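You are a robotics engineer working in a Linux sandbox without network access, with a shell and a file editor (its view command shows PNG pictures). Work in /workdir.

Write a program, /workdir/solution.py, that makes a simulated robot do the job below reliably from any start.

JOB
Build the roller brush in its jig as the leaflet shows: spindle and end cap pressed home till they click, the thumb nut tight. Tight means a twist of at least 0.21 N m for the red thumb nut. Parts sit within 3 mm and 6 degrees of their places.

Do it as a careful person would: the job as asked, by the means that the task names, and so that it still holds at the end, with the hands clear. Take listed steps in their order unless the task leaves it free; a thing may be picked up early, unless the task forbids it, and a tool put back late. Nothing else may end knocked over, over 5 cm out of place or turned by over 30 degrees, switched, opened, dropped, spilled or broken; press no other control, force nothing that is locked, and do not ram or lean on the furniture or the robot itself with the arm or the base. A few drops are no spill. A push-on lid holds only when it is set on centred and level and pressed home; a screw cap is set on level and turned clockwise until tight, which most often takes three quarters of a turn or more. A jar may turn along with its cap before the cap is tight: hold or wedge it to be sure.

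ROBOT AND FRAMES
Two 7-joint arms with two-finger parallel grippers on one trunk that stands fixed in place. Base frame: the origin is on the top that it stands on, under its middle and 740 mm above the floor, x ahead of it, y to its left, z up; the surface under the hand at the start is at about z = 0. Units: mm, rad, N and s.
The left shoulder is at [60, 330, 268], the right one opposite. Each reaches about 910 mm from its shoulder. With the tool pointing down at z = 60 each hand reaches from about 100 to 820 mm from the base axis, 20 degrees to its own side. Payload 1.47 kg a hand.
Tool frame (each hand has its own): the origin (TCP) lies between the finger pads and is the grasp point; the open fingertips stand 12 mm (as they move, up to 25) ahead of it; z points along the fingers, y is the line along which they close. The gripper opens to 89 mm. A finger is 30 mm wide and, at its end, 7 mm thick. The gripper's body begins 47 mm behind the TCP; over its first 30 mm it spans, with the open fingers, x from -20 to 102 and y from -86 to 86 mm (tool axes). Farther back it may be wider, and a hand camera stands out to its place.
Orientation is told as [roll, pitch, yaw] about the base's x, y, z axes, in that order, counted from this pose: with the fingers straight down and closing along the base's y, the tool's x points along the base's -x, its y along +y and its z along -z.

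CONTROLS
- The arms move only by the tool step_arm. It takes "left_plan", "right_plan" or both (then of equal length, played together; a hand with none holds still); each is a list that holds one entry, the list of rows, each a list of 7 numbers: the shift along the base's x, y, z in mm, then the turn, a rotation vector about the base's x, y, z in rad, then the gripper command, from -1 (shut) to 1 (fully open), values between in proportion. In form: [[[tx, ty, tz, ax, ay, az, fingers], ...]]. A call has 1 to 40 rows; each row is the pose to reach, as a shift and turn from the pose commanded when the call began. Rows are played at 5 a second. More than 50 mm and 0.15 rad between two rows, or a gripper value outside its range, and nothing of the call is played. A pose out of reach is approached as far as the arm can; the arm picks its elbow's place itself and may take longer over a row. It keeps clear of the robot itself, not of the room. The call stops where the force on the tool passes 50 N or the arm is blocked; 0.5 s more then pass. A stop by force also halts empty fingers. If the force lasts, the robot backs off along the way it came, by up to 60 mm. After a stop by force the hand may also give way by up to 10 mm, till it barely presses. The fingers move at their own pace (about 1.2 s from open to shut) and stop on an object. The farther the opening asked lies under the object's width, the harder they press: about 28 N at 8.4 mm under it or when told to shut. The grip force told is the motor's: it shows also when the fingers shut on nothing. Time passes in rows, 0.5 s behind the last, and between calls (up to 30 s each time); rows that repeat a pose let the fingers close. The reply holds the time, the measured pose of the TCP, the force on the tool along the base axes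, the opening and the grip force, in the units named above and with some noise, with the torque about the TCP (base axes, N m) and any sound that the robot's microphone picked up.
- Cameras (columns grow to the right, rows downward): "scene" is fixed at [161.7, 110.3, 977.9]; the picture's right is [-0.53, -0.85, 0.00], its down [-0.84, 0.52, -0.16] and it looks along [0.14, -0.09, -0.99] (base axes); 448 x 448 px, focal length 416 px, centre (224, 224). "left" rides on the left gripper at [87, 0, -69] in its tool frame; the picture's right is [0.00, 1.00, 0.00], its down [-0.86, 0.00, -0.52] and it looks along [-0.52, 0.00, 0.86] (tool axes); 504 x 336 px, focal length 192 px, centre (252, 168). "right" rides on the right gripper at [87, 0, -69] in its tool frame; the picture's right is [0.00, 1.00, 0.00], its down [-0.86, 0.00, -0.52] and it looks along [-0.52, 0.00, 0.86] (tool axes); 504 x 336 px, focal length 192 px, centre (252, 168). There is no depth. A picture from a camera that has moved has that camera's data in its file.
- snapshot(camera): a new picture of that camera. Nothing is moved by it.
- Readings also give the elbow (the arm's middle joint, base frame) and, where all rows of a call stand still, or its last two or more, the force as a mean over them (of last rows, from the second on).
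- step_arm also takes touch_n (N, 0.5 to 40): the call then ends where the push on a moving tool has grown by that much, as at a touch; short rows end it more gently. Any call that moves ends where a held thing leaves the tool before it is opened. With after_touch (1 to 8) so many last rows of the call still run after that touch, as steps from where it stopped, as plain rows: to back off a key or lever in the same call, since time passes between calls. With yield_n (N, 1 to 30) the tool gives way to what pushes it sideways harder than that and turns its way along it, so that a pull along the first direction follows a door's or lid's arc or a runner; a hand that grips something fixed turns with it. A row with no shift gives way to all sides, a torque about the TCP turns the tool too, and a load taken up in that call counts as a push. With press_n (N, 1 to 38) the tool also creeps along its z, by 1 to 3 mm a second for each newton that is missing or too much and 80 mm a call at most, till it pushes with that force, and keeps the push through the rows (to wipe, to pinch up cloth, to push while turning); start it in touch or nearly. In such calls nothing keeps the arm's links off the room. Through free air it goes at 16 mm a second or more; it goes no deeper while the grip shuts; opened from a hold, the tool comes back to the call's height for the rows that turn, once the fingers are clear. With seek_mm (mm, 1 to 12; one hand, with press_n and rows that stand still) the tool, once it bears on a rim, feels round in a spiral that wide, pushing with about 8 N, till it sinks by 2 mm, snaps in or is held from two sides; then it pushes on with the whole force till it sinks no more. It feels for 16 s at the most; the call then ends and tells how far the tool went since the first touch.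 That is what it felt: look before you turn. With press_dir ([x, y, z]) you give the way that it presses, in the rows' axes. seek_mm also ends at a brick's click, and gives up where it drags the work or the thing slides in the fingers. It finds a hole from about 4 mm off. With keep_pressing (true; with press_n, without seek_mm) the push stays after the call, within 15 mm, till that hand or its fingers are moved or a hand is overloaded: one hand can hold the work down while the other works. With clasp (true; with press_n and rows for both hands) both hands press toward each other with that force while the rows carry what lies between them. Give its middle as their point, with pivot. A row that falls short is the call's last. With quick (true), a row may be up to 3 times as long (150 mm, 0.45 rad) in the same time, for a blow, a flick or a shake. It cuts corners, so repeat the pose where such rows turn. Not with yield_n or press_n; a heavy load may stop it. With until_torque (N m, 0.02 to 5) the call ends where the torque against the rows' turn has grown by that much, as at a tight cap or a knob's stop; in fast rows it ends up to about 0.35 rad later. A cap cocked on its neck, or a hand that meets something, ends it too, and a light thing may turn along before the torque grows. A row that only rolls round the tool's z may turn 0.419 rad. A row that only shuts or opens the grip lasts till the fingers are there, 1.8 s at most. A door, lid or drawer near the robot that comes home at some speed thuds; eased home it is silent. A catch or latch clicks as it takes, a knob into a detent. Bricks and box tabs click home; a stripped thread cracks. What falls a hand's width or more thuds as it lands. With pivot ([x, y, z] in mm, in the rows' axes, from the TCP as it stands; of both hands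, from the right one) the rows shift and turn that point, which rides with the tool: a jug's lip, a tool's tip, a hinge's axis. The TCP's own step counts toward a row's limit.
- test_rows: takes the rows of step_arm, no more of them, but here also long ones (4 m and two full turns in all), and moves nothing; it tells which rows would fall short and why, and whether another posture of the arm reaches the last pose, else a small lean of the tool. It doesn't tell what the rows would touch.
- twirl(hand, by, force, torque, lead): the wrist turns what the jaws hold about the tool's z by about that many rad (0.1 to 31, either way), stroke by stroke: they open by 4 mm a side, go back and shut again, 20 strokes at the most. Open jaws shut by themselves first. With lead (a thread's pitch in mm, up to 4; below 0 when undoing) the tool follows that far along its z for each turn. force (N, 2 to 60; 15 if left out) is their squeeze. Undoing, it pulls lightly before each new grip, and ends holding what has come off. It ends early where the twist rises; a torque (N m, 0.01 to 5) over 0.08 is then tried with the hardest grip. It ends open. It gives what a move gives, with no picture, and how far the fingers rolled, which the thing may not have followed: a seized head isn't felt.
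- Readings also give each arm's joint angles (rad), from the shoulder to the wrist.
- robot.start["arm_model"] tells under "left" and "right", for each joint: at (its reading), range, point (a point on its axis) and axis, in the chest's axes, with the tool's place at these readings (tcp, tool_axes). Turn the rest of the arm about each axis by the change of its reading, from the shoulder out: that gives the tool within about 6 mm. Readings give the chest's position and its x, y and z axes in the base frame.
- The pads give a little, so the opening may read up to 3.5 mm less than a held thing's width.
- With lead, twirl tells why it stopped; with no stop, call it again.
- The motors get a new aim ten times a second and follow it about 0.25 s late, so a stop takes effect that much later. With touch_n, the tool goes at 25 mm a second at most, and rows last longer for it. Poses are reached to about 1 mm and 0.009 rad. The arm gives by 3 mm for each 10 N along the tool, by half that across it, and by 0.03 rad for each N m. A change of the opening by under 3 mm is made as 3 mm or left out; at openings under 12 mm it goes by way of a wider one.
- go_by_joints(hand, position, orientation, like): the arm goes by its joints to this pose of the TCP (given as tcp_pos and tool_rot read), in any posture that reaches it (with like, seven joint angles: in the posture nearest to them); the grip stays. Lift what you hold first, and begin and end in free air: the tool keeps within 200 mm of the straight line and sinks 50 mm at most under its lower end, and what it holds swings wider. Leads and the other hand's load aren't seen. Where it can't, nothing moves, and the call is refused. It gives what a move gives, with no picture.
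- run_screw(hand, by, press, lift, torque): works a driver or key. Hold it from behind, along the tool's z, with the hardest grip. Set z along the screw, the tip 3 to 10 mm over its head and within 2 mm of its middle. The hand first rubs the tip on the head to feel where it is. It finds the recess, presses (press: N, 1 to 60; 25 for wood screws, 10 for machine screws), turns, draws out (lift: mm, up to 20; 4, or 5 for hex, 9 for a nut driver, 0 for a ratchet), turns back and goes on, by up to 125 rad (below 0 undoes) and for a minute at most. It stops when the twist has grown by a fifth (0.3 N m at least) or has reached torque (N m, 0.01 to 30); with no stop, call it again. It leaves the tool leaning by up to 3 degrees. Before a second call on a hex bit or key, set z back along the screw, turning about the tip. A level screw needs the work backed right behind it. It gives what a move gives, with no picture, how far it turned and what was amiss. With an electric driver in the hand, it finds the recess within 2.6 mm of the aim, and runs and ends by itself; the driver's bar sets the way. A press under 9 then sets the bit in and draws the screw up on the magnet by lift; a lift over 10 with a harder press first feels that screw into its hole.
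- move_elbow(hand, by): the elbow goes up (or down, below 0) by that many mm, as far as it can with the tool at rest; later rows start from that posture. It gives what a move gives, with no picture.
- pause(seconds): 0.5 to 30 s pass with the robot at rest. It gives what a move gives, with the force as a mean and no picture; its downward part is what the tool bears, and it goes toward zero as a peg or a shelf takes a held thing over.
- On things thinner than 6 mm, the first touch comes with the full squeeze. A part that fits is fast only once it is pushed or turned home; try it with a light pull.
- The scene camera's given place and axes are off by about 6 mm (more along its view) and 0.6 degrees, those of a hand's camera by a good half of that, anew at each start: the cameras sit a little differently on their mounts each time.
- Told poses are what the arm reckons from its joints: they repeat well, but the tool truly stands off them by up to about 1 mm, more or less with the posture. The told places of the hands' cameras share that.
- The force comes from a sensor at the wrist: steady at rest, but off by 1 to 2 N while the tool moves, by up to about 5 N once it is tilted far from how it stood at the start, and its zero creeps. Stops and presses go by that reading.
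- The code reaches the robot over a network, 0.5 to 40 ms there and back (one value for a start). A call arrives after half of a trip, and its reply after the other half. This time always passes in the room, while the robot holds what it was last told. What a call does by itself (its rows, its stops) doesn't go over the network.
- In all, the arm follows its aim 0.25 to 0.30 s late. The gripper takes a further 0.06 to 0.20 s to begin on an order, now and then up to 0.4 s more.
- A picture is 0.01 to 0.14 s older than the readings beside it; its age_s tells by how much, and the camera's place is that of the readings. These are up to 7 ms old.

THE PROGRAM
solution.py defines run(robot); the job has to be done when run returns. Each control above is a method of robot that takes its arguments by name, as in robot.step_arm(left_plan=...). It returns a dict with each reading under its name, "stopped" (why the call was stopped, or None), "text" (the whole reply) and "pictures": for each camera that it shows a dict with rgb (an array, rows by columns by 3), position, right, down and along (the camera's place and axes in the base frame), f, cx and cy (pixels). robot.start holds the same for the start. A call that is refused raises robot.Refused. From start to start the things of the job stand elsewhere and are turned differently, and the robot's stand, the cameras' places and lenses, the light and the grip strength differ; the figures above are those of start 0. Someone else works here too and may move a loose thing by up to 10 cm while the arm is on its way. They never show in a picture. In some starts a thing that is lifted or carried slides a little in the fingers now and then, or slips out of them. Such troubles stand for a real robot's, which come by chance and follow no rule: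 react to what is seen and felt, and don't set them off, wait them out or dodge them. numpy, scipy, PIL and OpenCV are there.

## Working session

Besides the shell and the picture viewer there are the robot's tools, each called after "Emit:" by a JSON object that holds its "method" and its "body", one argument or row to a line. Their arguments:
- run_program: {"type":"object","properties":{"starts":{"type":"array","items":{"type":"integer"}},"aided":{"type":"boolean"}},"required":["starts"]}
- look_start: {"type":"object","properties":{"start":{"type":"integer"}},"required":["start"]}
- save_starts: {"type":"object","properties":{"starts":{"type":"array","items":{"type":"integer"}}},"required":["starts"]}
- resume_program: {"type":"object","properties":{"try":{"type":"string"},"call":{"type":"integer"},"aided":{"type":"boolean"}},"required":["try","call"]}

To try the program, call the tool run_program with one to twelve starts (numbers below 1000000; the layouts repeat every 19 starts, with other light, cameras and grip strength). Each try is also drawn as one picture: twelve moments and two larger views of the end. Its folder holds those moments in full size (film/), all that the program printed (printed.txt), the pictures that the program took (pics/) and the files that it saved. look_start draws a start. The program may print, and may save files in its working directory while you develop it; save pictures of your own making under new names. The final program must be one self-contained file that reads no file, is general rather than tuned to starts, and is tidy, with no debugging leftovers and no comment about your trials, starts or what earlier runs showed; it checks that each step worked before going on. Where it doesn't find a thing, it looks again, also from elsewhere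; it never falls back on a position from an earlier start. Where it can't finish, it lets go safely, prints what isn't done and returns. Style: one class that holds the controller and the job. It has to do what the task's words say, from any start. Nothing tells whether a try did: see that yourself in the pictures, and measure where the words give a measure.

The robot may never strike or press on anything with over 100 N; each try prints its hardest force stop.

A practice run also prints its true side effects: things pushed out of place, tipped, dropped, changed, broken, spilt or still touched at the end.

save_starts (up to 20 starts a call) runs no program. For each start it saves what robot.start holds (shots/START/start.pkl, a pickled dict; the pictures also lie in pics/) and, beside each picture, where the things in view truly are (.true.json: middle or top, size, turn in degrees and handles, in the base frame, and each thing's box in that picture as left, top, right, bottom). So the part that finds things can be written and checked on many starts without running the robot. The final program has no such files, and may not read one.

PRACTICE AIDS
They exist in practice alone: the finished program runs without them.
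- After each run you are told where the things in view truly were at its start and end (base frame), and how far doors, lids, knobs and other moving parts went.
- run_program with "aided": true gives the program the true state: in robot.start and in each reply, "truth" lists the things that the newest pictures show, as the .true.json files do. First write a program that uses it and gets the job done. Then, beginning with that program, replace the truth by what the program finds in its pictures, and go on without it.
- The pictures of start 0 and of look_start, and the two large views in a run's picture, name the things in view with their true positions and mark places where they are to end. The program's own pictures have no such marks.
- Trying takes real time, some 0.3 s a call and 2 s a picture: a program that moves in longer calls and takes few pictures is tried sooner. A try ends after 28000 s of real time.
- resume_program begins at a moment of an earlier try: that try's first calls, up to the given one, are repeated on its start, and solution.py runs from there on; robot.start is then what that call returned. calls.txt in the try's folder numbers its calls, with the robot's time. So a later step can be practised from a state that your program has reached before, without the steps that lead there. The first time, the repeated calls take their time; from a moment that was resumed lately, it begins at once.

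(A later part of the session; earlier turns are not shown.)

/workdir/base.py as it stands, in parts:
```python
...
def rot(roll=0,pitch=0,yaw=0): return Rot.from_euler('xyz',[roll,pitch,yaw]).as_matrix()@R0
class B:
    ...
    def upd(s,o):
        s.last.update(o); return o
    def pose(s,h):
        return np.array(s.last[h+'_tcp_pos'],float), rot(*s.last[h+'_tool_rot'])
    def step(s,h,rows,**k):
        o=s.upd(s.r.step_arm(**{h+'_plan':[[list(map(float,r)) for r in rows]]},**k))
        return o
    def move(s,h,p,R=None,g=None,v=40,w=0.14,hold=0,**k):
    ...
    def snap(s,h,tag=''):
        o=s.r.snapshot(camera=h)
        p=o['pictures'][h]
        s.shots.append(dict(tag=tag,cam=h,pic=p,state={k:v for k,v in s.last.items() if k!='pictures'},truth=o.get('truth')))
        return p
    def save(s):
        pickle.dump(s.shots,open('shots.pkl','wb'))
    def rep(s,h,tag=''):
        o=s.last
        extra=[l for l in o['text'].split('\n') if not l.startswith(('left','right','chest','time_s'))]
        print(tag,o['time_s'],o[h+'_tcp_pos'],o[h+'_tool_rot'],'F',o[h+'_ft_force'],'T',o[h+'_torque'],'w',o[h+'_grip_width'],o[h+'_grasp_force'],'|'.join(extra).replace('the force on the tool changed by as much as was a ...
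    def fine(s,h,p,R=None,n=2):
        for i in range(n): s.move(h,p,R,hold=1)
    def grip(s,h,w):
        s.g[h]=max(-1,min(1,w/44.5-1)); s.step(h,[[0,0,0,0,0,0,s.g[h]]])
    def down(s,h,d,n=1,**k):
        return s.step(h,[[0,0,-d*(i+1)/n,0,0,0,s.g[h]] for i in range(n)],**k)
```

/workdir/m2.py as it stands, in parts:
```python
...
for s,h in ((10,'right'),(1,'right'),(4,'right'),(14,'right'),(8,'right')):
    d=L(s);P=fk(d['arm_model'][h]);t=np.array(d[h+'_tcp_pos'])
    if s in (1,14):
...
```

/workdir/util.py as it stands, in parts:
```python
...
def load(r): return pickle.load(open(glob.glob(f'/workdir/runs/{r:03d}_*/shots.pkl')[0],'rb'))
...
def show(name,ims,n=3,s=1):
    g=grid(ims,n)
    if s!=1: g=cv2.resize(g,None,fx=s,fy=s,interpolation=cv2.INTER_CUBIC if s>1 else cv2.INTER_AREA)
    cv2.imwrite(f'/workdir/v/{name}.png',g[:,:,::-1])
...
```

Emit:
{"method": "run_program", "body": {
  "starts": [0],
  "aided": true
}}

```text
start 0: the program ran to its end; ended at 5 s after 50 calls; force stops 0; side effects: none; picture: runs/008_start0/film.png
truly, at the start (base frame, mm): guard disc middle [509.0, 32.0, 4.0], turned -91.0 degrees; green bristle ring middle [210.0, -161.0, 10.0], turned 121.0 degrees; brush spacer middle [122.0, 50.0, 5.0], turned 31.0 degrees; blue bristle ring middle [432.0, -10.0, 10.0], turned 158.0 degrees; brush spacer middle [225.0, -298.0, 5.0], turned 105.0 degrees; orange fin ring middle [118.0, 208.0, 10.0], turned -170.0 degrees; brush spacer middle [267.0, 118.0, 5.0], turned -105.0 degrees; blue bristle ring middle [427.0, 127.0, 10.0], turned 174.0 degrees; brush spacer middle [510.0, -108.0, 5.0], turned -174.0 degrees; green bristle ring middle [320.0, 285.0, 10.0], turned 32.0 degrees; guard disc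 middle [274.0, 17.0, 4.0], turned 4.0 degrees; ball bearing middle [381.0, -149.0, 40.0], turned -103.0 degrees; brush spindle middle [367.0, -207.0, 112.0], turned -103.0 degrees; red thumb nut middle [270.0, -84.0, 6.0], turned 127.0 degrees; black end cap middle [131.0, -209.0, 10.0], turned 51.0 degrees; spindle block middle [373.0, -183.0, 21.0], turned -103.0 degrees
truly, at the end (base frame, mm): guard disc middle [509.0, 32.0, 4.0], turned -91.0 degrees; green bristle ring middle [210.0, -161.0, 10.0], turned 121.0 degrees; brush spacer middle [122.0, 50.0, 5.0], turned 31.0 degrees; blue bristle ring middle [432.0, -10.0, 10.0], turned 158.0 degrees; brush spacer middle [225.0, -298.0, 5.0], turned 105.0 degrees; orange fin ring middle [118.0, 208.0, 10.0], turned -170.0 degrees; brush spacer middle [267.0, 118.0, 5.0], turned -105.0 degrees; blue bristle ring middle [427.0, 127.0, 10.0], turned 174.0 degrees; brush spacer middle [510.0, -108.0, 5.0], turned -174.0 degrees; green bristle ring middle [320.0, 285.0, 10.0], turned 32.0 degrees; guard disc middle [274.0, 17.0, 4.0], turned 4.0 degrees; ball bearing middle [381.0, -149.0, 40.0], turned -103.0 degrees; brush spindle middle [367.0, -207.0, 112.0], turned -103.0 degrees; red thumb nut middle [270.0, -84.0, 6.0], turned 127.0 degrees; black end cap middle [131.0, -209.0, 10.0], turned 51.0 degrees; dip tube middle [408.0, -350.0, 71.0], turned -90.0 degrees
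209] -5 right : row 3 (row 3: the arm would meet the robot's body; short by 216.0 mm and 0.0 rad; no clear posture reaches the last pose from here; it does with the tool turned by [-0.454, -0.244, 0.0] rad about the base axes)
left [131, -209] 0 left : row 3 (row 3: the arm would meet the other arm; short by 209.0 mm and 0.0 rad; no clear posture reaches the last pose from here; it does with the tool turned by [-0.262, 0.0, 0.0] rad about the base axes)
left [131, -209] 1 left : row 3 (row 3: the arm would meet the other arm; short by 226.0 mm and 0.0 rad; no clear posture reaches the last pose from here; it does with the tool turned by [-0.506, -0.105, 0.0] rad about the base axes)
left [131, -209] 2 left : row 3 (row 3: the arm would meet the other arm; short by 231.0 mm and 0.0 rad; OTHER)
left [131, -209] 3 left : row 3 (row 3: the arm would meet the other arm; short by 196.0 mm and 0.0 rad; no clear posture reaches the last pose from here; it does with the tool turned by [-0.262, 0.035, 0.0] rad about the base axes)
left [131, -209] 4 every row is in reach
left [131, -209] 5 left : row 3 (row 3: the arm would meet the other arm; short by 218.0 mm and 0.0 rad; OTHER)
right [108, 449] 0 right : row 1, 2, 3 (row 1: the arm would meet the other arm; short by 171.0 mm and 0.0 rad; no clear posture reaches the last pose from here)
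right [108, 449] -1 right : row 1, 2, 3 (row 1: the arm would meet the other arm; short by 139.0 mm and 0.087 rad; no clear posture reaches the last pose from here)
right [108, 449] -2 right : row 1, 2, 3 (row 1: the arm would meet the other arm; short by 158.0 mm and 0.192 rad; no clear posture reaches the last pose from here)
right [108, 449] -3 right : row 1, 2, 3 (row 1: the arm would meet the other arm; short by 175.0 mm and 0.332 rad; no clear posture reaches the last pose from here)
right [108, 449] -4 right : row 1, 2, 3 (row 1: the arm would meet the other arm; short by 192.0 mm and 0.471 rad; no clear posture reaches the last pose from here)
right [108, 449] -5 right : row 1, 2, 3 (row 1: the arm would meet the other arm; short by 204.0 mm and 0.646 rad; no clear posture reaches the last pose from here)
left [143, 619] 0 left : row 3 (row 3: joint 2, 7 at its end (1 is at the shoulder); short by 212.0 mm and 0.0 rad; OTHER)
left [143, 619] 1 every row is in reach
left [143, 619] 2 every row is in reach
left [143, 619] 3 every row is in reach
left [143, 619] 4 every row is in reach
left [143, 619] 5 every row is in reach
```

```bash
cd /workdir; cat runs/008_start0/printed.txt | head -30
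```

```text
right [224, -298] 0 right : row 3 (row 3: the arm would meet the robot's body; short by 196.0 mm and 0.0 rad; no clear posture reaches the last pose from here; it does with the tool turned by [-0.192, 0.192, 0.0] rad about the base axes)
right [224, -298] -1 right : row 3 (row 3: joint 2, 4 at its end (1 is at the shoulder); short by 29.0 mm and 0.0 rad; OTHER)
right [224, -298] -2 right : row 3 (row 3: joint 2, 4 at its end (1 is at the shoulder); short by 30.0 mm and 0.0 rad; OTHER)
right [224, -298] -3 right : row 3 (row 3: joint 2, 4 at its end (1 is at the shoulder); short by 30.0 mm and 0.0 rad; OTHER)
right [224, -298] -4 right : row 3 (row 3: joint 2, 4 at its end (1 is at the shoulder); short by 29.0 mm and 0.0 rad; OTHER)
right [224, -298] -5 right : row 3 (row 3: joint 2, 4 at its end (1 is at the shoulder); short by 28.0 mm and 0.0 rad; OTHER)
right [118, 208] 0 right : row 3 (row 3: the arm would meet the other arm; short by 225.0 mm and 0.0 rad; no clear posture reaches the last pose from here; it does with the tool turned by [0.192, 0.192, 0.0] rad about the base axes)
right [118, 208] -1 right : row 3 (row 3: the arm would meet the other arm; short by 225.0 mm and 0.0 rad; no clear posture reaches the last pose from here; it does with the tool turned by [0.436, 0.279, 0.0] rad about the base axes)
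right [118, 208] -2 right : row 3 (row 3: the arm would meet the other arm; short by 195.0 mm and 0.0 rad; OTHER)
right [118, 208] -3 right : row 3 (row 3: the arm would meet the other arm; short by 229.0 mm and 0.0 rad; no clear posture reaches the last pose from here; it does with the tool turned by [0.524, 0.07, 0.0] rad about the base axes)
right [118, 208] -4 every row is in reach
right [118, 208] -5 every row is in reach
left [224, -298] 0 left : row 1, 2, 3 (row 1: the arm would meet the other arm; short by 40.0 mm and 0.0 rad; no clear posture reaches the last pose from here; it does with the tool turned by [-0.524, 0.0, 0.0] rad about the base axes)
left [224, -298] 1 left : row 1, 2, 3 (row 1: the arm would meet the other arm; short by 40.0 mm and 0.035 rad; OTHER)
left [224, -298] 2 left : row 1, 2, 3 (row 1: the arm would meet the other arm; short by 40.0 mm and 0.052 rad; OTHER)
left [224, -298] 3 left : row 1, 2, 3 (row 1: the arm would meet the other arm; short by 40.0 mm and 0.087 rad; OTHER)
left [224, -298] 4 left : row 1, 2, 3 (row 1: the arm would meet the other arm; short by 40.0 mm and 0.105 rad; OTHER)
left [224, -298] 5 left : row 1, 2, 3 (row 1: the arm would meet the other arm; short by 40.0 mm and 0.14 rad; no clear posture reaches the last pose from here; it does with the tool turned by [-0.227, 0.122, 0.0] rad about the base axes)
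left [118, 208] 0 left : row 3 (row 3: the arm would meet the robot's body; short by 207.0 mm and 0.0 rad; no clear posture reaches the last pose from here; it does with the tool turned by [0.192, 0.192, 0.0] rad about the base axes)
left [118, 208] 1 left : row 3 (row 3: joint 2, 4 at its end (1 is at the shoulder); short by 78.0 mm and 0.0 rad; OTHER)
left [118, 208] 2 left : row 3 (row 3: joint 2, 4 at its end (1 is at the shoulder); short by 78.0 mm and 0.0 rad; OTHER)
left [118, 208] 3 left : row 3 (row 3: the arm would meet the robot's body; short by 117.0 mm and 0.0 rad; no clear posture reaches the last pose from here; it does with the tool turned by [0.262, -0.035, 0.0] rad about the base axes)
left [118, 208] 4 left : row 3 (row 3: the arm would meet the robot's body; short by 273.0 mm and 0.0 rad; no clear posture reaches the last pose from here; it does with the tool turned by [0.175, 0.192, 0.0] rad about the base axes)
left [118, 208] 5 left : row 3 (row 3: the arm would meet the robot's body; short by 295.0 mm and 0.0 rad; no clear posture reaches the last pose from here; it does with the tool turned by [0.244, 0.454, 0.0] rad about the base axes)
right [131, -209] 0 right : row 3 (row 3: joint 2, 4 at its end (1 is at the shoulder); short by 74.0 mm and 0.0 rad; no clear posture reaches the last pose from here; it does with the tool turned by [-0.262, 0.0, 0.0] rad about the base axes)
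right [131, -209] -1 right : row 3 (row 3: joint 2, 4 at its end (1 is at the shoulder); short by 74.0 mm and 0.0 rad; OTHER)
right [131, -209] -2 right : row 3 (row 3: joint 2, 4 at its end (1 is at the shoulder); short by 74.0 mm and 0.0 rad; OTHER)
right [131, -209] -3 right : row 3 (row 3: joint 2, 4 at its end (1 is at the shoulder); short by 74.0 mm and 0.0 rad; OTHER)
right [131, -209] -4 right : row 3 (row 3: the arm would meet the robot's body; short by 206.0 mm and 0.0 rad; no clear posture reaches the last pose from here; it does with the tool turned by [-0.192, -0.175, 0.0] rad about the base axes)
right [131, -209] -5 right : row 3 (row 3: the arm would meet the robot's body; short by 216.0 mm and 0.0 rad; no clear posture reaches the last pose from here; it does with the tool turned by [-0.454, -0.244, 0.0] rad about the base axes)
```

```bash
cd /workdir; cat >> base.py <<'E'
class Kin:
    def __init__(s,m,chest):
        s.at=np.array(m['at']); s.lim=np.array(m['range']); s.pt=np.array(m['point'])+chest; s.ax=np.array(m['axis']); s.ax/=np.linalg.norm(s.ax,axis=1)[:,None]
        s.tcp=np.array(m['tcp'])+chest; s.R=np.array(m['tool_axes']).T
    def fk(s,q):
        Rs=Rot.from_rotvec(s.ax*(q-s.at)[:,None]).as_matrix(); R=np.eye(3); t=np.zeros(3); P=[];A=[]
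        for i in range(7):
            P.append(R@s.pt[i]+t); A.append(R@s.ax[i]); t=t+R@(s.pt[i]-Rs[i]@s.pt[i]); R=R@Rs[i]
        return R@s.tcp+t,R@s.R,np.array(P),np.array(A)
    def ik(s,p,R,q0,w=(1,1,0.02,1,1,1,1)):
        q=np.array(q0,float); w=np.array(w)
        for i in range(60):
            t,Rt,P,A=s.fk(q); e=np.r_[(p-t)/200,Rot.from_matrix(R@Rt.T).as_rotvec()]
            if np.abs(e).max()<1e-3: return q
            Jm=np.vstack([np.cross(A,t-P).T/200,A.T])
            d=w*(Jm.T@np.linalg.solve((Jm*w)@Jm.T+1e-3*np.eye(6),e)); q=q+d/max(1,np.abs(d).max()/0.4)
            q[6]=(q[6]+np.pi)%(2*np.pi)-np.pi
            q=np.clip(q,s.lim[:,0],s.lim[:,1])
        return None
E
cat > e1.py <<'E'
def run(robot):
    b=B(robot)
    K={h:Kin(robot.start['arm_model'][h],np.array([0,0,268.])) for h in ('left','right')}
    J=np.array([359.7,9.8]); D=np.radians
    def go(h,p,yaw,pitch=0):
        sg=1 if h=='right' else -1
        az=np.arctan2(p[1]+330*sg,p[0]-60)
        q=K[h].ik(np.array(p,float),rot(0,pitch,yaw),[sg*az,0,0,2,0,1,(sg*(az-yaw))%(2*np.pi)-np.pi])
        t=b.last['time_s']
        try: b.upd(robot.go_by_joints(hand=h,position=[float(v) for v in p],orientation=[0,pitch,float((yaw+np.pi)%(2*np.pi)-np.pi)],like=q.tolist()))
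        except robot.Refused as e: print('REFUSED',e)
        print(h,p,yaw,q.round(2),b.last[h+'_joint angles'],round(b.last['time_s']-t,1),b.last[h+'_tcp_pos'],b.last['stopped'])
    def park(h): go(h,[100,650 if h=='left' else -650,380],0 if 0 else (2.5 if h=='left' else -2.5))
    park('left')
    h='right'; S=[366.6,-207.2]; b.grip(h,40)
    go(h,[*S,290],D(-13.5)); R=rot(0,0,D(-13.5)); b.move(h,[*S,178],R,v=20); b.grip(h,0); b.move(h,[*S,208],v=8); b.move(h,[*S,290])
    go(h,[*J,290],0); b.fine(h,[*J,208],rot()); b.down(h,30,20,touch_n=4); b.rep(h)
    b.step(h,[[0,0,0,0,0,0,-1]]*6,press_n=20); b.rep(h); b.grip(h,40); b.move(h,[*J,290])
    prev='right'
    for h,P,w,z,yaw,y2,zz in (('right',[273.5,17],54,24,0,0,182),('right',[209.6,-161.3],52,26,D(31-120),D(-60),182),('right',[266.3,117.6],30,27,0,0,182),
          ('right',[431.5,-10],52,26,D(158+90-360-60),D(-120),182),('right',[509.5,-108],30,27,0,0,182),('right',[118,208],52,26,D(-170+90-180),D(-60),182),('right',[121.5,50],30,27,D(-150),D(-60),182),
          ('right',[426.3,127],52,26,D(174+90-360),D(-60),182),('left',[224.5,-298],30,27,D(180),D(60),182),('left',[320,285],52,26,D(32+90),D(120),190),('right',[508.5,32],54,24,D(-90),D(-60),207),('right',[269.5,-84.3],28,28,D(-90),D(-60),0)):
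        R=rot(0,0,yaw)
        if h!=prev: park(prev)
        prev=h
        go(h,[*P,290],yaw); b.grip(h,w+14); b.move(h,[*P,60],R,hold=1)
        b.move(h,[*P,z],R,v=15,hold=1); b.grip(h,0)
        b.move(h,[*P,290],R); go(h,[*J,290],y2); R=rot(0,0,y2); b.fine(h,[*J,z+226],R)
        if w==28: break
        b.down(h,z+226-zz,22,touch_n=6); b.rep(h,'down')
        b.grip(h,w+12); b.move(h,[*J,290])
    b.down(h,50,40,touch_n=3); b.rep(h,'down'); b.snap(h,'nut')
    for t in b.shots[-1]['truth']:
        if np.hypot(*(t['centre'][:2]-J))<9: print(t['name'],t['foot_top_z'],t['yaw'])
    b.save()
E
cat base.py e1.py > solution.py
```

```text
(no output)
```

Emit:
{"method": "run_program", "body": {
  "starts": [0],
  "aided": true
}}

```text
start 0: the program crashed; ended at 201 s after 115 calls; force stops 0; side effects: none; picture: runs/009_start0/film.png
truly, at the start (base frame, mm): guard disc middle [509.0, 32.0, 4.0], turned -91.0 degrees; green bristle ring middle [210.0, -161.0, 10.0], turned 121.0 degrees; brush spacer middle [122.0, 50.0, 5.0], turned 31.0 degrees; blue bristle ring middle [432.0, -10.0, 10.0], turned 158.0 degrees; brush spacer middle [225.0, -298.0, 5.0], turned 105.0 degrees; orange fin ring middle [118.0, 208.0, 10.0], turned -170.0 degrees; brush spacer middle [267.0, 118.0, 5.0], turned -105.0 degrees; blue bristle ring middle [427.0, 127.0, 10.0], turned 174.0 degrees; brush spacer middle [510.0, -108.0, 5.0], turned -174.0 degrees; green bristle ring middle [320.0, 285.0, 10.0], turned 32.0 degrees; guard disc middle [274.0, 17.0, 4.0], turned 4.0 degrees; ball bearing middle [381.0, -149.0, 40.0], turned -103.0 degrees; brush spindle middle [367.0, -207.0, 112.0], turned -103.0 degrees; red thumb nut middle [270.0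, -84.0, 6.0], turned 127.0 degrees; black end cap middle [131.0, -209.0, 10.0], turned 51.0 degrees; spindle block middle [373.0, -183.0, 21.0], turned -103.0 degrees
truly, at the end (base frame, mm): guard disc middle [509.0, 32.0, 4.0], turned -91.0 degrees; green bristle ring middle [183.0, -210.0, 10.0], turned 121.0 degrees; blue bristle ring middle [360.0, 10.0, 63.0], turned -149.0 degrees; brush spacer middle [225.0, -298.0, 5.0], turned 105.0 degrees; orange fin ring middle [118.0, 208.0, 10.0], turned -170.0 degrees; brush spacer middle [360.0, 10.0, 48.0], turned -106.0 degrees; blue bristle ring middle [360.0, 10.0, 103.0], turned -149.0 degrees; brush spacer middle [360.0, 10.0, 78.0], turned 174.0 degrees; green bristle ring middle [320.0, 285.0, 10.0], turned 32.0 degrees; guard disc middle [360.0, 10.0, 39.0], turned -21.0 degrees; ball bearing middle [381.0, -149.0, 40.0], turned -103.0 degrees; brush spindle middle [360.0, 10.0, 114.0], turned -90.0 degrees; red thumb nut middle [270.0, -84.0, 6.0], turned 127.0 degrees; black end cap middle [131.0, -209.0, 10.0], turned 51.0 degrees; blue neck ring middle [255.0, -554.0, 5.0], turned -90.0 degrees; yellow neck ring middle [255.0, -486.0, 5.0], turned -90.0 degrees
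4(9.8), 290] -1.0471975511965976 [ 0.85 -0.09  0.    1.96 -0.    1.27 -1.25] [0.723, -0.087, 0.122, 1.957, 0.007, 1.271, -1.253] 3.0 [359.9, 10.1, 290.6] None
down 147.3 [360.2, 9.3, 244.2] [0.001, -0.003, -1.045] F [-0.2, -0.2, 1.0] T [-0.03, 0.04, 0.02] w 0.0 21.5 stopped in row 5 (right hand): touch
right [121.5, 50, 290] -2.6179938779914944 [ 1.41 -0.32  0.    2.18 -0.    1.27  0.89] [1.365, -0.318, 0.04, 2.185, 0.012, 1.272, 0.873] 3.2 [121.6, 50.0, 289.9] None
right [np.float64(359.7), np.float64(9.8), 290] -1.0471975511965976 [ 0.85 -0.09  0.    1.96 -0.    1.27 -1.25] [0.953, -0.086, -0.099, 1.957, -0.014, 1.269, -1.237] 3.1 [360.4, 9.8, 290.2] None
down 170.8 [359.8, 9.6, 181.4] [-0.002, 0.002, -1.054] F [0.0, 0.0, 0.1] T [-0.01, -0.01, 0.01] w 30.0 28.2 
right [426.3, 127, 290] -1.6755160819145565 [ 0.9   0.39  0.    1.36  0.    1.4  -0.57] [0.876, 0.391, 0.024, 1.351, -0.007, 1.403, -0.567] 1.5 [425.9, 127.7, 290.1] None
right [np.float64(359.7), np.float64(9.8), 290] -1.0471975511965976 [ 0.85 -0.09  0.    1.96 -0.    1.27 -1.25] [0.764, -0.087, 0.08, 1.96, 0.005, 1.269, -1.251] 1.5 [360.0, 9.2, 290.1] None
down 191.6 [359.7, 9.4, 181.9] [-0.002, 0.005, -1.049] F [0.3, 0.3, -0.1] T [-0.03, 0.0, 0.01] w 52.1 26.9 
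right [100, -650, 380] -2.5 [-1.45 -0.51 -0.    2.08 -0.    1.57 -2.09] [-1.367, -0.51, -0.058, 2.08, -0.026, 1.567, -2.061] 3.4 [99.9, -650.1, 380.1] None
REFUSED it found no way there; nothing moved
left [224.5, -298, 290] 3.141592653589793 [ 1.31  0.71  0.    0.84 -0.    1.58  1.31] [-1.365, -0.508, -0.058, 2.079, -0.03, 1.569, -2.056] 0.0 [99.8, 650.0, 380.2] None
Traceback (most recent call last):
  File "solution.py", line 88, in run
    b.move(h,[*P,z],R,v=15,hold=1); b.grip(h,0)
    ~~~~~~^^^^^^^^^^^^^^^^^^^^^^^^
  File "solution.py", line 23, in move
    o=s.step(h,rows,**k)
  File "solution.py", line 13, in step
    o=s.upd(s.r.step_arm(**{h+'_plan':[[list(map(float,r)) for r in rows]]},**k))
            ~~~~~~~~~~~~^^^^^^^^^^^^^^^^^^^^^^^^^^^^^^^^^^^^^^^^^^^^^^^^^^^^^^^^
Refused: the rows must be a list of 1 to 40 entries
```

```bash
cd /workdir; head -26 runs/009_start0/printed.txt | cut -c1-220; tail -2 runs/009_start0/calls.txt
```

```text
left [100, 650, 380] 2.5 [-1.45 -0.51  0.    2.08 -0.    1.57 -2.09] [-1.372, -0.508, -0.054, 2.079, -0.026, 1.569, -2.058] 4.0 [99.4, 650.1, 380.4] None
right [366.6, -207.2, 290] -0.23561944901923448 [ 0.38 -0.51 -0.    2.34 -0.    1.31 -2.53] [0.382, -0.51, -0.002, 2.339, 0.0, 1.312, -2.525] 1.2 [366.3, -207.6, 290.1] None
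right [np.float64(359.7), np.float64(9.8), 290] 0 [ 0.85 -0.09  0.    1.96 -0.    1.27 -2.29] [0.829, -0.087, 0.016, 1.957, 0.003, 1.274, -2.295] 2.0 [359.6, 8.8, 290.3] None
 22.4 [359.2, 9.9, 181.0] [-0.002, -0.007, 0.007] F [0.0, 0.0, 0.8] T [0.02, -0.02, 0.02] w 12.0 27.8 stopped in row 20 (right hand): touch
 24.2 [359.6, 10.2, 178.7] [0.0, -0.009, 0.007] F [-7.5, -8.1, 19.6] T [-0.2, 0.11, 0.01] w 12.0 28.0 heard: snap
right [273.5, 17, 290] 0 [ 1.02 -0.24 -0.    2.11 -0.    1.27 -2.12] [1.026, -0.239, -0.007, 2.112, 0.0, 1.271, -2.122] 1.2 [273.3, 17.1, 290.3] None
right [np.float64(359.7), np.float64(9.8), 290] 0 [ 0.85 -0.09  0.    1.96 -0.    1.27 -2.29] [0.946, -0.087, -0.094, 1.958, -0.007, 1.269, -2.288] 1.2 [360.1, 9.8, 289.9] None
down 45.3 [359.9, 10.3, 182.5] [0.0, 0.002, 0.0] F [0.0, 0.2, 0.2] T [-0.02, -0.01, 0.01] w 53.5 27.5 
right [209.6, -161.3, 290] -1.5533430342749532 [ 0.85 -0.91  0.    2.57 -0.    1.48 -0.74] [0.84, -0.909, 0.003, 2.569, 0.002, 1.48, -0.745] 2.5 [209.8, -161.6, 289.8] None
right [np.float64(359.7), np.float64(9.8), 290] -1.0471975511965976 [ 0.85 -0.09  0.    1.96 -0.    1.27 -1.25] [0.829, -0.082, 0.017, 1.951, 0.003, 1.276, -1.248] 1.8 [360.0, 10.2, 289.9] None
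down 63.0 [360.2, 10.4, 244.1] [-0.005, 0.002, -1.047] F [-0.3, -0.3, 1.2] T [-0.01, 0.0, 0.0] w 0.0 22.8 stopped in row 5 (right hand): touch
right [266.3, 117.6, 290] 0 [ 1.14  0.05  0.    1.81 -0.    1.29 -2.  ] [0.955, 0.047, 0.19, 1.808, -0.009, 1.286, -1.995] 1.6 [266.1, 117.7, 289.9] None
right [np.float64(359.7), np.float64(9.8), 290] 0 [ 0.85 -0.09  0.    1.96 -0.    1.27 -2.29] [0.757, -0.087, 0.087, 1.958, 0.009, 1.269, -2.3] 1.9 [359.5, 9.8, 290.1] None
down 84.8 [359.8, 10.1, 182.3] [0.0, 0.0, 0.0] F [-0.3, 0.0, 0.1] T [0.01, 0.01, 0.01] w 28.8 27.5 
right [431.5, -10, 290] -3.001966313430247 [ 0.71  0.04  0.    1.82 -0.    1.29  0.57] [0.607, 0.04, 0.103, 1.813, -0.003, 1.29, 0.572] 4.0 [431.5, -10.2, 290.6] None
right [np.float64(359.7), np.float64(9.8), 290] -2.0943951023931953 [ 0.85 -0.09  0.    1.96 -0.    1.27 -0.2 ] [0.716, -0.089, 0.129, 1.958, 0.009, 1.269, -0.206] 1.7 [359.6, 10.4, 290.3] None
down 107.9 [359.3, 9.4, 182.3] [0.004, 0.003, -2.096] F [0.0, 0.1, 0.0] T [-0.01, 0.0, 0.01] w 52.1 26.8 
right [509.5, -108, 290] 0 [ 0.46  0.08  0.    1.77 -0.    1.29 -2.68] [0.487, 0.077, -0.03, 1.77, 0.003, 1.293, -2.688] 3.5 [510.2, -107.8, 290.3] None
right [np.float64(359.7), np.float64(9.8), 290] 0 [ 0.85 -0.09  0.    1.96 -0.    1.27 -2.29] [0.833, -0.08, 0.016, 1.951, -0.002, 1.276, -2.295] 2.0 [360.4, 10.0, 290.1] None
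down 131.3 [359.5, 9.5, 180.6] [0.005, 0.004, -0.007] F [0.0, 0.1, 0.4] T [-0.01, -0.02, 0.02] w 29.5 27.5 
REFUSED it found no way there; nothing moved
right [118, 208, 290] -4.537856055185257 [ 1.46  0.22  0.    1.6  -0.    1.33  2.86] [0.806, -0.089, 0.035, 1.963, 0.01, 1.265, -2.295] 0.0 [359.9, 9.6, 289.6] None
right [np.float64(359.7), np.float64(9.8), 290] -1.0471975511965976 [ 0.85 -0.09  0.    1.96 -0.    1.27 -1.25] [0.723, -0.087, 0.122, 1.957, 0.007, 1.271, -1.253] 3.0 [359.9, 10.1, 290.6] None
down 147.3 [360.2, 9.3, 244.2] [0.001, -0.003, -1.045] F [-0.2, -0.2, 1.0] T [-0.03, 0.04, 0.02] w 0.0 21.5 stopped in row 5 (right hand): touch
right [121.5, 50, 290] -2.6179938779914944 [ 1.41 -0.32  0.    2.18 -0.    1.27  0.89] [1.365, -0.318, 0.04, 2.185, 0.012, 1.272, 0.873] 3.2 [121.6, 50.0, 289.9] None
right [np.float64(359.7), np.float64(9.8), 290] -1.0471975511965976 [ 0.85 -0.09  0.    1.96 -0.    1.27 -1.25] [0.953, -0.086, -0.099, 1.957, -0.014, 1.269, -1.237] 3.1 [360.4, 9.8, 290.2] None
111 199.0 s step_arm
112 201.0 s step_arm
```

```bash
cd /workdir; python3 - <<'E'
s=open('e1.py').read()
s=s.replace("[100,650 if h=='left' else -650,380]","[60,830 if h=='left' else -830,380]")
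s=s.replace("        print(h,p,yaw,q.round(2),b.last[h+'_joint angles'],round(b.last['time_s']-t,1),b.last[h+'_tcp_pos'],b.last['stopped'])\n","")
s=s.replace("b.move(h,[*P,60],R,hold=1)\n","""b.move(h,[*P,60],R,hold=1); b.snap(h,'pre')
        c=min((t for t in b.shots[-1]['truth'] if abs(t['size'][0]-w)<1 and t['centre'][2]<12),key=lambda t:np.hypot(*(np.array(t['centre'][:2])-P)))['centre'][:2]
        if np.hypot(*(np.array(c)-P))>3: print('MOVED',P,c); P=c; b.move(h,[*P,60],R,hold=1)
""")
s=s.replace("b.rep(h,'down')\n        b.grip","print(b.last[h+'_tcp_pos'],b.last[h+'_grip_width'])\n        b.grip")
open('e1.py','w').write(s)
E
cat base.py e1.py > solution.py
```

```text
(no output)
```

Emit:
{"method": "run_program", "body": {
  "starts": [0],
  "aided": true
}}

```text
start 0: the program crashed; ended at 211 s after 124 calls; force stops 0; side effects: none; picture: runs/010_start0/film.png
truly, at the start (base frame, mm): guard disc middle [509.0, 32.0, 4.0], turned -91.0 degrees; green bristle ring middle [210.0, -161.0, 10.0], turned 121.0 degrees; brush spacer middle [122.0, 50.0, 5.0], turned 31.0 degrees; blue bristle ring middle [432.0, -10.0, 10.0], turned 158.0 degrees; brush spacer middle [225.0, -298.0, 5.0], turned 105.0 degrees; orange fin ring middle [118.0, 208.0, 10.0], turned -170.0 degrees; brush spacer middle [267.0, 118.0, 5.0], turned -105.0 degrees; blue bristle ring middle [427.0, 127.0, 10.0], turned 174.0 degrees; brush spacer middle [510.0, -108.0, 5.0], turned -174.0 degrees; green bristle ring middle [320.0, 285.0, 10.0], turned 32.0 degrees; guard disc middle [274.0, 17.0, 4.0], turned 4.0 degrees; ball bearing middle [381.0, -149.0, 40.0], turned -103.0 degrees; brush spindle middle [367.0, -207.0, 112.0], turned -103.0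 degrees; red thumb nut middle [270.0, -84.0, 6.0], turned 127.0 degrees; black end cap middle [131.0, -209.0, 10.0], turned 51.0 degrees; spindle block middle [373.0, -183.0, 21.0], turned -103.0 degrees
truly, at the end (base frame, mm): guard disc middle [509.0, 32.0, 4.0], turned -91.0 degrees; green bristle ring middle [360.0, 10.0, 53.0], turned 151.0 degrees; blue bristle ring middle [360.0, 10.0, 83.0], turned -149.0 degrees; brush spacer middle [225.0, -298.0, 5.0], turned 105.0 degrees; orange fin ring middle [360.0, 10.0, 113.0], turned 30.0 degrees; blue bristle ring middle [360.0, 10.0, 143.0], turned -150.0 degrees; green bristle ring middle [320.0, 285.0, 10.0], turned 32.0 degrees; ball bearing middle [381.0, -149.0, 40.0], turned -104.0 degrees; brush spindle middle [360.0, 10.0, 114.0], turned -90.0 degrees; red thumb nut middle [270.0, -84.0, 6.0], turned 127.0 degrees; black end cap middle [131.0, -209.0, 10.0], turned 51.0 degrees
 21.0 [359.9, 9.9, 181.7] [0.0, 0.0, 0.0] F [0.1, 0.0, 0.8] T [-0.01, 0.02, 0.01] w 12.0 27.8 stopped in row 20 (right hand): touch
 22.8 [360.4, 9.9, 179.4] [0.002, -0.002, -0.002] F [-5.9, -6.3, 20.3] T [-0.21, 0.19, -0.01] w 12.0 27.8 heard: snap
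[359.2, 10.5, 181.9] 53.5
[359.9, 10.7, 182.2] 52.1
[359.2, 10.4, 182.0] 28.8
[359.9, 10.1, 182.5] 52.1
[359.4, 10.3, 181.9] 29.5
REFUSED it found no way there; nothing moved
[360.2, 10.0, 181.8] 52.1
[359.9, 10.1, 181.7] 30.0
[359.7, 9.4, 181.9] 52.1
REFUSED it found no way there; nothing moved
Traceback (most recent call last):
  File "solution.py", line 89, in run
    b.move(h,[*P,z],R,v=15,hold=1); b.grip(h,0)
    ~~~~~~^^^^^^^^^^^^^^^^^^^^^^^^
  File "solution.py", line 23, in move
    o=s.step(h,rows,**k)
  File "solution.py", line 13, in step
    o=s.upd(s.r.step_arm(**{h+'_plan':[[list(map(float,r)) for r in rows]]},**k))
            ~~~~~~~~~~~~^^^^^^^^^^^^^^^^^^^^^^^^^^^^^^^^^^^^^^^^^^^^^^^^^^^^^^^^
Refused: the rows must be a list of 1 to 40 entries
```

```bash
cd /workdir; tail -2 runs/010_start0/calls.txt
```

```text
120 211.1 s step_arm
121 211.1 s snapshot
```

```bash
cd /workdir; tail -7 runs/010_start0/calls.txt; python3 - <<'E'
s=open('e1.py').read()
a=s.index("    park('left')"); e=s.index("        R=rot(0,0,yaw)\n        if h!=prev")
s=s[:a]+"""    prev='left'
    go('left',[450,400,380],D(120)); go('left',[400,0,330],D(180))
    for h,P,w,z,yaw,y2,zz in (('left',[224.5,-298],30,27,D(180),D(60),182),('left',[320,285],52,26,D(32+90),D(120),190),('right',[508.5,32],54,24,D(-90),D(-60),207),('right',[269.5,-84.3],28,28,D(-90),D(-60),0)):
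"""+s[e:]
s=s.replace("if h!=prev: park(prev)","if h!=prev: go('left',[400,500,380],D(120)); go('right',[450,-400,380],D(-120))")
import pickle
m=pickle.load(open('shots/0/start.pkl','rb'))['arm_model']
s=s.replace("robot.start['arm_model']","AM"); s="AM="+repr(m)+"\n"+s
s+="""    print(robot.twirl(hand=h,by=20,force=15,torque=0.3,lead=1.25)['text'])
"""
open('e1.py','w').write(s)
E
cat base.py e1.py > solution.py
```

```text
115 200.2 s step_arm
116 201.4 s step_arm
117 202.7 s step_arm
118 206.5 s go_by_joints
119 208.1 s step_arm
120 211.1 s step_arm
121 211.1 s snapshot
```

Emit:
{"method": "resume_program", "body": {
  "try": "010_start0",
  "call": 118,
  "aided": true
}}

```text
start 0: the program ran to its end; ended at 360 s after 56 calls; force stops 0; side effects: none; picture: runs/011_start0/film.png
truly, at the start (base frame, mm): guard disc middle [509.0, 32.0, 4.0], turned -91.0 degrees; green bristle ring middle [210.0, -161.0, 10.0], turned 121.0 degrees; brush spacer middle [122.0, 50.0, 5.0], turned 31.0 degrees; blue bristle ring middle [432.0, -10.0, 10.0], turned 158.0 degrees; brush spacer middle [225.0, -298.0, 5.0], turned 105.0 degrees; orange fin ring middle [118.0, 208.0, 10.0], turned -170.0 degrees; brush spacer middle [267.0, 118.0, 5.0], turned -105.0 degrees; blue bristle ring middle [427.0, 127.0, 10.0], turned 174.0 degrees; brush spacer middle [510.0, -108.0, 5.0], turned -174.0 degrees; green bristle ring middle [320.0, 285.0, 10.0], turned 32.0 degrees; guard disc middle [274.0, 17.0, 4.0], turned 4.0 degrees; ball bearing middle [381.0, -149.0, 40.0], turned -103.0 degrees; brush spindle middle [367.0, -207.0, 112.0], turned -103.0 degrees; red thumb nut middle [270.0, -84.0, 6.0], turned 127.0 degrees; black end cap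 middle [131.0, -209.0, 10.0], turned 51.0 degrees; spindle block middle [373.0, -183.0, 21.0], turned -103.0 degrees
truly, at the end (base frame, mm): guard disc middle [360.0, 10.0, 176.0], turned -61.0 degrees; green bristle ring middle [360.0, 10.0, 53.0], turned 151.0 degrees; blue bristle ring middle [360.0, 10.0, 83.0], turned -149.0 degrees; brush spacer middle [225.0, -298.0, 5.0], turned 105.0 degrees; orange fin ring middle [360.0, 10.0, 113.0], turned 30.0 degrees; blue bristle ring middle [360.0, 10.0, 142.0], turned -150.0 degrees; green bristle ring middle [360.0, 10.0, 162.0], turned 30.0 degrees; guard disc middle [360.0, 10.0, 39.0], turned 6.0 degrees; brush spindle middle [360.0, 10.0, 114.0], turned -90.0 degrees; red thumb nut middle [360.0, 10.0, 200.0], turned 118.0 degrees; black end cap middle [131.0, -209.0, 10.0], turned 51.0 degrees; spindle block middle [373.0, -183.0, 21.0], turned -104.0 degrees; roller brush leaflet middle [657.0, -14.0, 133.0], turned -88.0 degrees; dip tube middle [408.0, -350.0, 71.0], turned -90.0 degrees; tube stand middle [465.0, -350.0, 61.0], turned -90.0 degrees; dip tube middle [522.0, -350.0, 71.0], turned -90.0 degrees
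REFUSED it found no way there; nothing moved
[359.6, 9.8, 244.5] 0.0
[360.4, 9.9, 189.6] 52.1
[360.0, 10.3, 207.1] 54.0
down 294.4 [360.0, 10.0, 226.3] [-0.002, 0.007, -1.045] F [-0.3, -0.1, 0.4] T [-0.04, -0.05, 0.01] w 27.6 27.8 stopped in row 24 (right hand): touch
guard disc [172.0, 180.0] -61.0
green bristle ring [43.0, 63.0] 151.0
brush spacer [122.0, 132.0] 121.0
blue bristle ring [73.0, 93.0] -149.0
orange fin ring [103.0, 123.0] 30.0
brush spacer [63.0, 73.0] -102.0
blue bristle ring [132.0, 152.0] -150.0
green bristle ring [152.0, 172.0] 30.0
guard disc [35.0, 43.0] 6.0
brush spindle [8.0, 220.0] -90.0
red thumb nut [198.0, 210.0] 157.0
time_s: 360.4
left_tcp_pos: [399.9, 499.8, 380.1]
left_tool_rot: [0.0, -0.002, 2.096]
left_ft_force: [-0.2, 0.2, -0.3]
left_mean force: [-0.19, 0.22, -0.12]
left_torque: [-0.03, -0.04, 0.0]
left_grip_width: 64.1
left_grasp_force: 0.1
left_joint angles: [-0.463, -0.316, 0.0, 1.927, 0.0, 1.532, -1.508]
left_elbow: [22.9, 312.0, 562.9]
right_tcp_pos: [360.0, 9.8, 222.1]
right_tool_rot: [-0.002, -0.004, 1.391]
right_ft_force: [0.0, 0.2, 0.1]
right_mean force: [0.06, 0.18, 0.08]
right_torque: [-0.02, -0.02, 0.0]
right_grip_width: 41.5
right_grasp_force: 0.0
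right_joint angles: [0.433, -0.052, 0.408, 2.114, 0.024, 1.073, 2.58]
right_elbow: [80.9, -297.0, 563.1]
chest position: [-0.0, -0.0, 268.0]
chest axes: [[1.0, 0.0, 0.0], [0.0, 1.0, 0.0], [0.0, 0.0, 1.0]]
fingers rolled: 19.548
strokes: 7
```

```bash
cd /workdir; tail -4 runs/011_start0/calls.txt; head -20 runs/011_start0/printed.txt | cut -c1-250
```

```text
170 289.1 s step_arm
171 294.4 s step_arm
172 294.4 s snapshot
173 360.4 s twirl
REFUSED it found no way there; nothing moved
[359.6, 9.8, 244.5] 0.0
[360.4, 9.9, 189.6] 52.1
[360.0, 10.3, 207.1] 54.0
down 294.4 [360.0, 10.0, 226.3] [-0.002, 0.007, -1.045] F [-0.3, -0.1, 0.4] T [-0.04, -0.05, 0.01] w 27.6 27.8 stopped in row 24 (right hand): touch
guard disc [172.0, 180.0] -61.0
green bristle ring [43.0, 63.0] 151.0
brush spacer [122.0, 132.0] 121.0
blue bristle ring [73.0, 93.0] -149.0
orange fin ring [103.0, 123.0] 30.0
brush spacer [63.0, 73.0] -102.0
blue bristle ring [132.0, 152.0] -150.0
green bristle ring [152.0, 172.0] 30.0
guard disc [35.0, 43.0] 6.0
brush spindle [8.0, 220.0] -90.0
red thumb nut [198.0, 210.0] 157.0
time_s: 360.4
left_tcp_pos: [399.9, 499.8, 380.1]
left_tool_rot: [0.0, -0.002, 2.096]
left_ft_force: [-0.2, 0.2, -0.3]
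```

```bash
cd /workdir; python3 - <<'E'
s=open('e1.py').read()
a=s.index("    prev='left'")
s=s[:a]+"""    import time
    def tr(*names):
        b.snap(h,'x')
        for t in b.shots[-1]['truth']:
            if any(n in t['name'] for n in names): print('    ',t['name'],t['centre'],t['foot_top_z'],t['yaw'],t['tilt'])
    h='right'
    for i in range(3):
        t=time.time(); b.upd(robot.twirl(hand=h,by=25,force=15,torque=0.3,lead=1.25)); b.rep(h,'twirl'); print(time.time()-t); tr('nut')
        if b.last['fingers rolled']<23: break
    b.g[h]=0
    b.move(h,[*J,290]); P=[380.5,-149]
    go(h,[*P,290],D(-100)); b.grip(h,36); b.move(h,[*P,90],hold=1); tr('bearing')
    b.move(h,[*P,61],v=10,hold=1); b.grip(h,0); b.rep(h,'grip'); b.move(h,[*P,80],v=8); b.rep(h,'lift'); b.move(h,[*P,290])
    go(h,[*J,290],D(-60)); b.fine(h,[*J,250]); tr('bearing')
    b.down(h,35,30,touch_n=3); b.rep(h,'down'); tr('bearing','nut')
    b.step(h,[[0,0,0,0,0,0,-1]]*6,press_n=10); b.rep(h); tr('bearing','nut')
    b.grip(h,40); b.move(h,[*J,290]); tr('bearing')
    go(h,[450,-400,380],D(-120)); go(h,[60,-830,380],-2.5)
    h='left'; P=[130.7,-209]
    go(h,[400,100,330],4.0); b.move(h,[200,-150,290]); b.grip(h,46); b.move(h,[*P,70],rot(0,0,4.0),hold=1); b.rep(h); tr('cap')
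    b.move(h,[*P,30],hold=1,v=10); b.grip(h,0); b.rep(h,'grip'); b.move(h,[200,-150,290]); go(h,[*J,290],D(150)); b.fine(h,[*J,256]); tr('cap')
    b.down(h,35,30,touch_n=3); b.rep(h,'down'); tr('cap','nut','bearing')
    for f in (10,18,26,34):
        b.step(h,[[0,0,0,0,0,0,-1]]*6,press_n=f); b.rep(h); tr('cap','bearing')
        if 'heard' in b.last['text']: break
    b.grip(h,50); b.move(h,[*J,290]); tr('cap')
    b.save()
"""
open('e1.py','w').write(s)
E
cat base.py e1.py > solution.py
```

```text
(no output)
```

Emit:
{"method": "resume_program", "body": {
  "try": "011_start0",
  "call": 173,
  "aided": true
}}

```text
start 0: the program ran to its end; ended at 486 s after 45 calls; force stops 0; side effects: none; picture: runs/012_start0/film.png
truly, at the start (base frame, mm): guard disc middle [509.0, 32.0, 4.0], turned -91.0 degrees; green bristle ring middle [210.0, -161.0, 10.0], turned 121.0 degrees; brush spacer middle [122.0, 50.0, 5.0], turned 31.0 degrees; blue bristle ring middle [432.0, -10.0, 10.0], turned 158.0 degrees; brush spacer middle [225.0, -298.0, 5.0], turned 105.0 degrees; orange fin ring middle [118.0, 208.0, 10.0], turned -170.0 degrees; brush spacer middle [267.0, 118.0, 5.0], turned -105.0 degrees; blue bristle ring middle [427.0, 127.0, 10.0], turned 174.0 degrees; brush spacer middle [510.0, -108.0, 5.0], turned -174.0 degrees; green bristle ring middle [320.0, 285.0, 10.0], turned 32.0 degrees; guard disc middle [274.0, 17.0, 4.0], turned 4.0 degrees; ball bearing middle [381.0, -149.0, 40.0], turned -103.0 degrees; brush spindle middle [367.0, -207.0, 112.0], turned -103.0 degrees; red thumb nut middle [270.0, -84.0, 6.0], turned 127.0 degrees; black end cap middle [131.0, -209.0, 10.0], turned 51.0 degrees; spindle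 block middle [373.0, -183.0, 21.0], turned -103.0 degrees
truly, at the end (base frame, mm): guard disc middle [360.0, 10.0, 176.0], turned -61.0 degrees; green bristle ring middle [360.0, 10.0, 53.0], turned 151.0 degrees; blue bristle ring middle [360.0, 10.0, 83.0], turned -149.0 degrees; brush spacer middle [225.0, -298.0, 5.0], turned 105.0 degrees; orange fin ring middle [360.0, 10.0, 113.0], turned 30.0 degrees; blue bristle ring middle [360.0, 10.0, 142.0], turned -150.0 degrees; green bristle ring middle [360.0, 10.0, 162.0], turned 30.0 degrees; guard disc middle [360.0, 10.0, 39.0], turned 6.0 degrees; red thumb nut middle [360.0, 10.0, 197.0], turned -58.0 degrees; black end cap middle [360.0, 10.0, 215.0], turned -28.0 degrees; spindle block middle [373.0, -183.0, 21.0], turned -104.0 degrees; roller brush leaflet middle [657.0, -14.0, 133.0], turned -88.0 degrees; dip tube middle [408.0, -350.0, 71.0], turned -90.0 degrees; dip tube middle [465.0, -350.0, 71.0], turned -90.0 degrees; dip tube middle [522.0, -350.0, 71.0], turned -90.0 degrees; tube stand middle [465.0, -350.0, 61.0], turned -90.0 degrees
twirl 426.1 [360.0, 10.5, 218.6] [0.005, 0.0, 1.396] F [-0.1, 0.1, 0.0] T [0.0, -0.02, 0.01] w 41.3 0.2 fingers rolled: 15.708|strokes: 6
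210.72694659233093
     red thumb nut [360.0, 10.0, 197.0] [191.0, 203.0] -58.0 0
     ball bearing [381.0, -149.0, 40.0] [36.0, 43.0] -104.0 0
grip 437.4 [380.8, -148.9, 60.8] [0.001, 0.0, -1.742] F [0.1, 0.4, 0.3] T [-0.06, 0.0, 0.01] w 22.1 27.7 
lift 438.5 [379.9, -149.2, 80.1] [0.001, 0.0, -1.742] F [0.2, 0.3, -0.2] T [-0.04, 0.03, 0.0] w 22.1 27.8 
     ball bearing [360.0, 9.0, 230.0] [226.0, 233.0] -64.0 0
down 445.9 [360.4, 9.7, 243.4] [0.002, 0.002, -1.047] F [-0.4, 0.5, 0.6] T [-0.02, 0.0, 0.01] w 22.1 27.6 stopped in row 9 (right hand): touch
     ball bearing [361.0, 10.0, 222.0] [219.0, 226.0] -64.0 0
     red thumb nut [360.0, 10.0, 197.0] [191.0, 203.0] -58.0 0
 447.7 [360.2, 10.0, 228.1] [0.002, 0.002, -1.047] F [-1.8, -1.2, 6.2] T [-0.11, 0.08, 0.02] w 22.1 27.5 
     ball bearing [361.0, 10.0, 207.0] [203.0, 211.0] -64.0 0
     red thumb nut [360.0, 10.0, 197.0] [191.0, 203.0] -58.0 0
     ball bearing [360.0, 10.0, 207.0] [203.0, 210.0] -64.0 0
 466.9 [130.4, -209.0, 69.5] [0.005, -0.003, -2.281] F [-0.1, 0.2, -0.2] T [-0.03, -0.01, 0.0] w 45.6 0.1 
     black end cap [131.0, -209.0, 10.0] [0.0, 19.0] 51.0 0
grip 469.9 [131.0, -208.7, 30.6] [0.007, -0.003, -2.283] F [-0.1, 0.1, 0.3] T [0.0, -0.02, 0.0] w 31.9 28.3 
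     black end cap [360.0, 10.0, 235.0] [226.0, 245.0] -28.0 1
down 480.1 [359.7, 8.9, 241.6] [-0.005, -0.002, 2.62] F [-0.3, 0.4, 0.3] T [-0.01, -0.03, 0.0] w 31.9 27.8 stopped in row 14 (left hand): touch
     ball bearing [360.0, 10.0, 207.0] [203.0, 210.0] -64.0 0
     red thumb nut [360.0, 10.0, 197.0] [191.0, 203.0] -58.0 0
     black end cap [360.0, 9.0, 221.0] [211.0, 230.0] -28.0 1
 481.9 [359.9, 9.3, 241.2] [-0.005, 0.0, 2.62] F [-3.3, 3.9, 9.1] T [0.13, 0.07, 0.0] w 31.9 27.7 
     ball bearing [361.0, 10.0, 207.0] [203.0, 210.0] -64.0 0
     black end cap [360.0, 9.0, 220.0] [210.0, 230.0] -28.0 1
 483.7 [359.8, 9.9, 235.8] [0.0, 0.0, 2.62] F [-5.8, 8.6, 18.7] T [0.17, 0.15, -0.02] w 31.9 27.5 heard: snap
     ball bearing [360.0, 10.0, 207.0] [203.0, 210.0] -64.0 0
     black end cap [360.0, 10.0, 215.0] [205.0, 224.0] -28.0 0
     black end cap [360.0, 10.0, 215.0] [205.0, 224.0] -28.0 0
```

```bash
cd /workdir; head -20 runs/012_start0/printed.txt | cut -c1-350; python3 -c "
from util import *
S=load(12)
show('a',[s['pic']['rgb'][::-1,::-1][20:220,170:334] for s in S],7,1.6)
"
```

```text
twirl 426.1 [360.0, 10.5, 218.6] [0.005, 0.0, 1.396] F [-0.1, 0.1, 0.0] T [0.0, -0.02, 0.01] w 41.3 0.2 fingers rolled: 15.708|strokes: 6
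210.72694659233093
     red thumb nut [360.0, 10.0, 197.0] [191.0, 203.0] -58.0 0
     ball bearing [381.0, -149.0, 40.0] [36.0, 43.0] -104.0 0
grip 437.4 [380.8, -148.9, 60.8] [0.001, 0.0, -1.742] F [0.1, 0.4, 0.3] T [-0.06, 0.0, 0.01] w 22.1 27.7 
lift 438.5 [379.9, -149.2, 80.1] [0.001, 0.0, -1.742] F [0.2, 0.3, -0.2] T [-0.04, 0.03, 0.0] w 22.1 27.8 
     ball bearing [360.0, 9.0, 230.0] [226.0, 233.0] -64.0 0
down 445.9 [360.4, 9.7, 243.4] [0.002, 0.002, -1.047] F [-0.4, 0.5, 0.6] T [-0.02, 0.0, 0.01] w 22.1 27.6 stopped in row 9 (right hand): touch
     ball bearing [361.0, 10.0, 222.0] [219.0, 226.0] -64.0 0
     red thumb nut [360.0, 10.0, 197.0] [191.0, 203.0] -58.0 0
 447.7 [360.2, 10.0, 228.1] [0.002, 0.002, -1.047] F [-1.8, -1.2, 6.2] T [-0.11, 0.08, 0.02] w 22.1 27.5 
     ball bearing [361.0, 10.0, 207.0] [203.0, 211.0] -64.0 0
     red thumb nut [360.0, 10.0, 197.0] [191.0, 203.0] -58.0 0
     ball bearing [360.0, 10.0, 207.0] [203.0, 210.0] -64.0 0
 466.9 [130.4, -209.0, 69.5] [0.005, -0.003, -2.281] F [-0.1, 0.2, -0.2] T [-0.03, -0.01, 0.0] w 45.6 0.1 
     black end cap [131.0, -209.0, 10.0] [0.0, 19.0] 51.0 0
grip 469.9 [131.0, -208.7, 30.6] [0.007, -0.003, -2.283] F [-0.1, 0.1, 0.3] T [0.0, -0.02, 0.0] w 31.9 28.3 
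     black end cap [360.0, 10.0, 235.0] [226.0, 245.0] -28.0 1
down 480.1 [359.7, 8.9, 241.6] [-0.005, -0.002, 2.62] F [-0.3, 0.4, 0.3] T [-0.01, -0.03, 0.0] w 31.9 27.8 stopped in row 14 (left hand): touch
     ball bearing [360.0, 10.0, 207.0] [203.0, 210.0] -64.0 0
```

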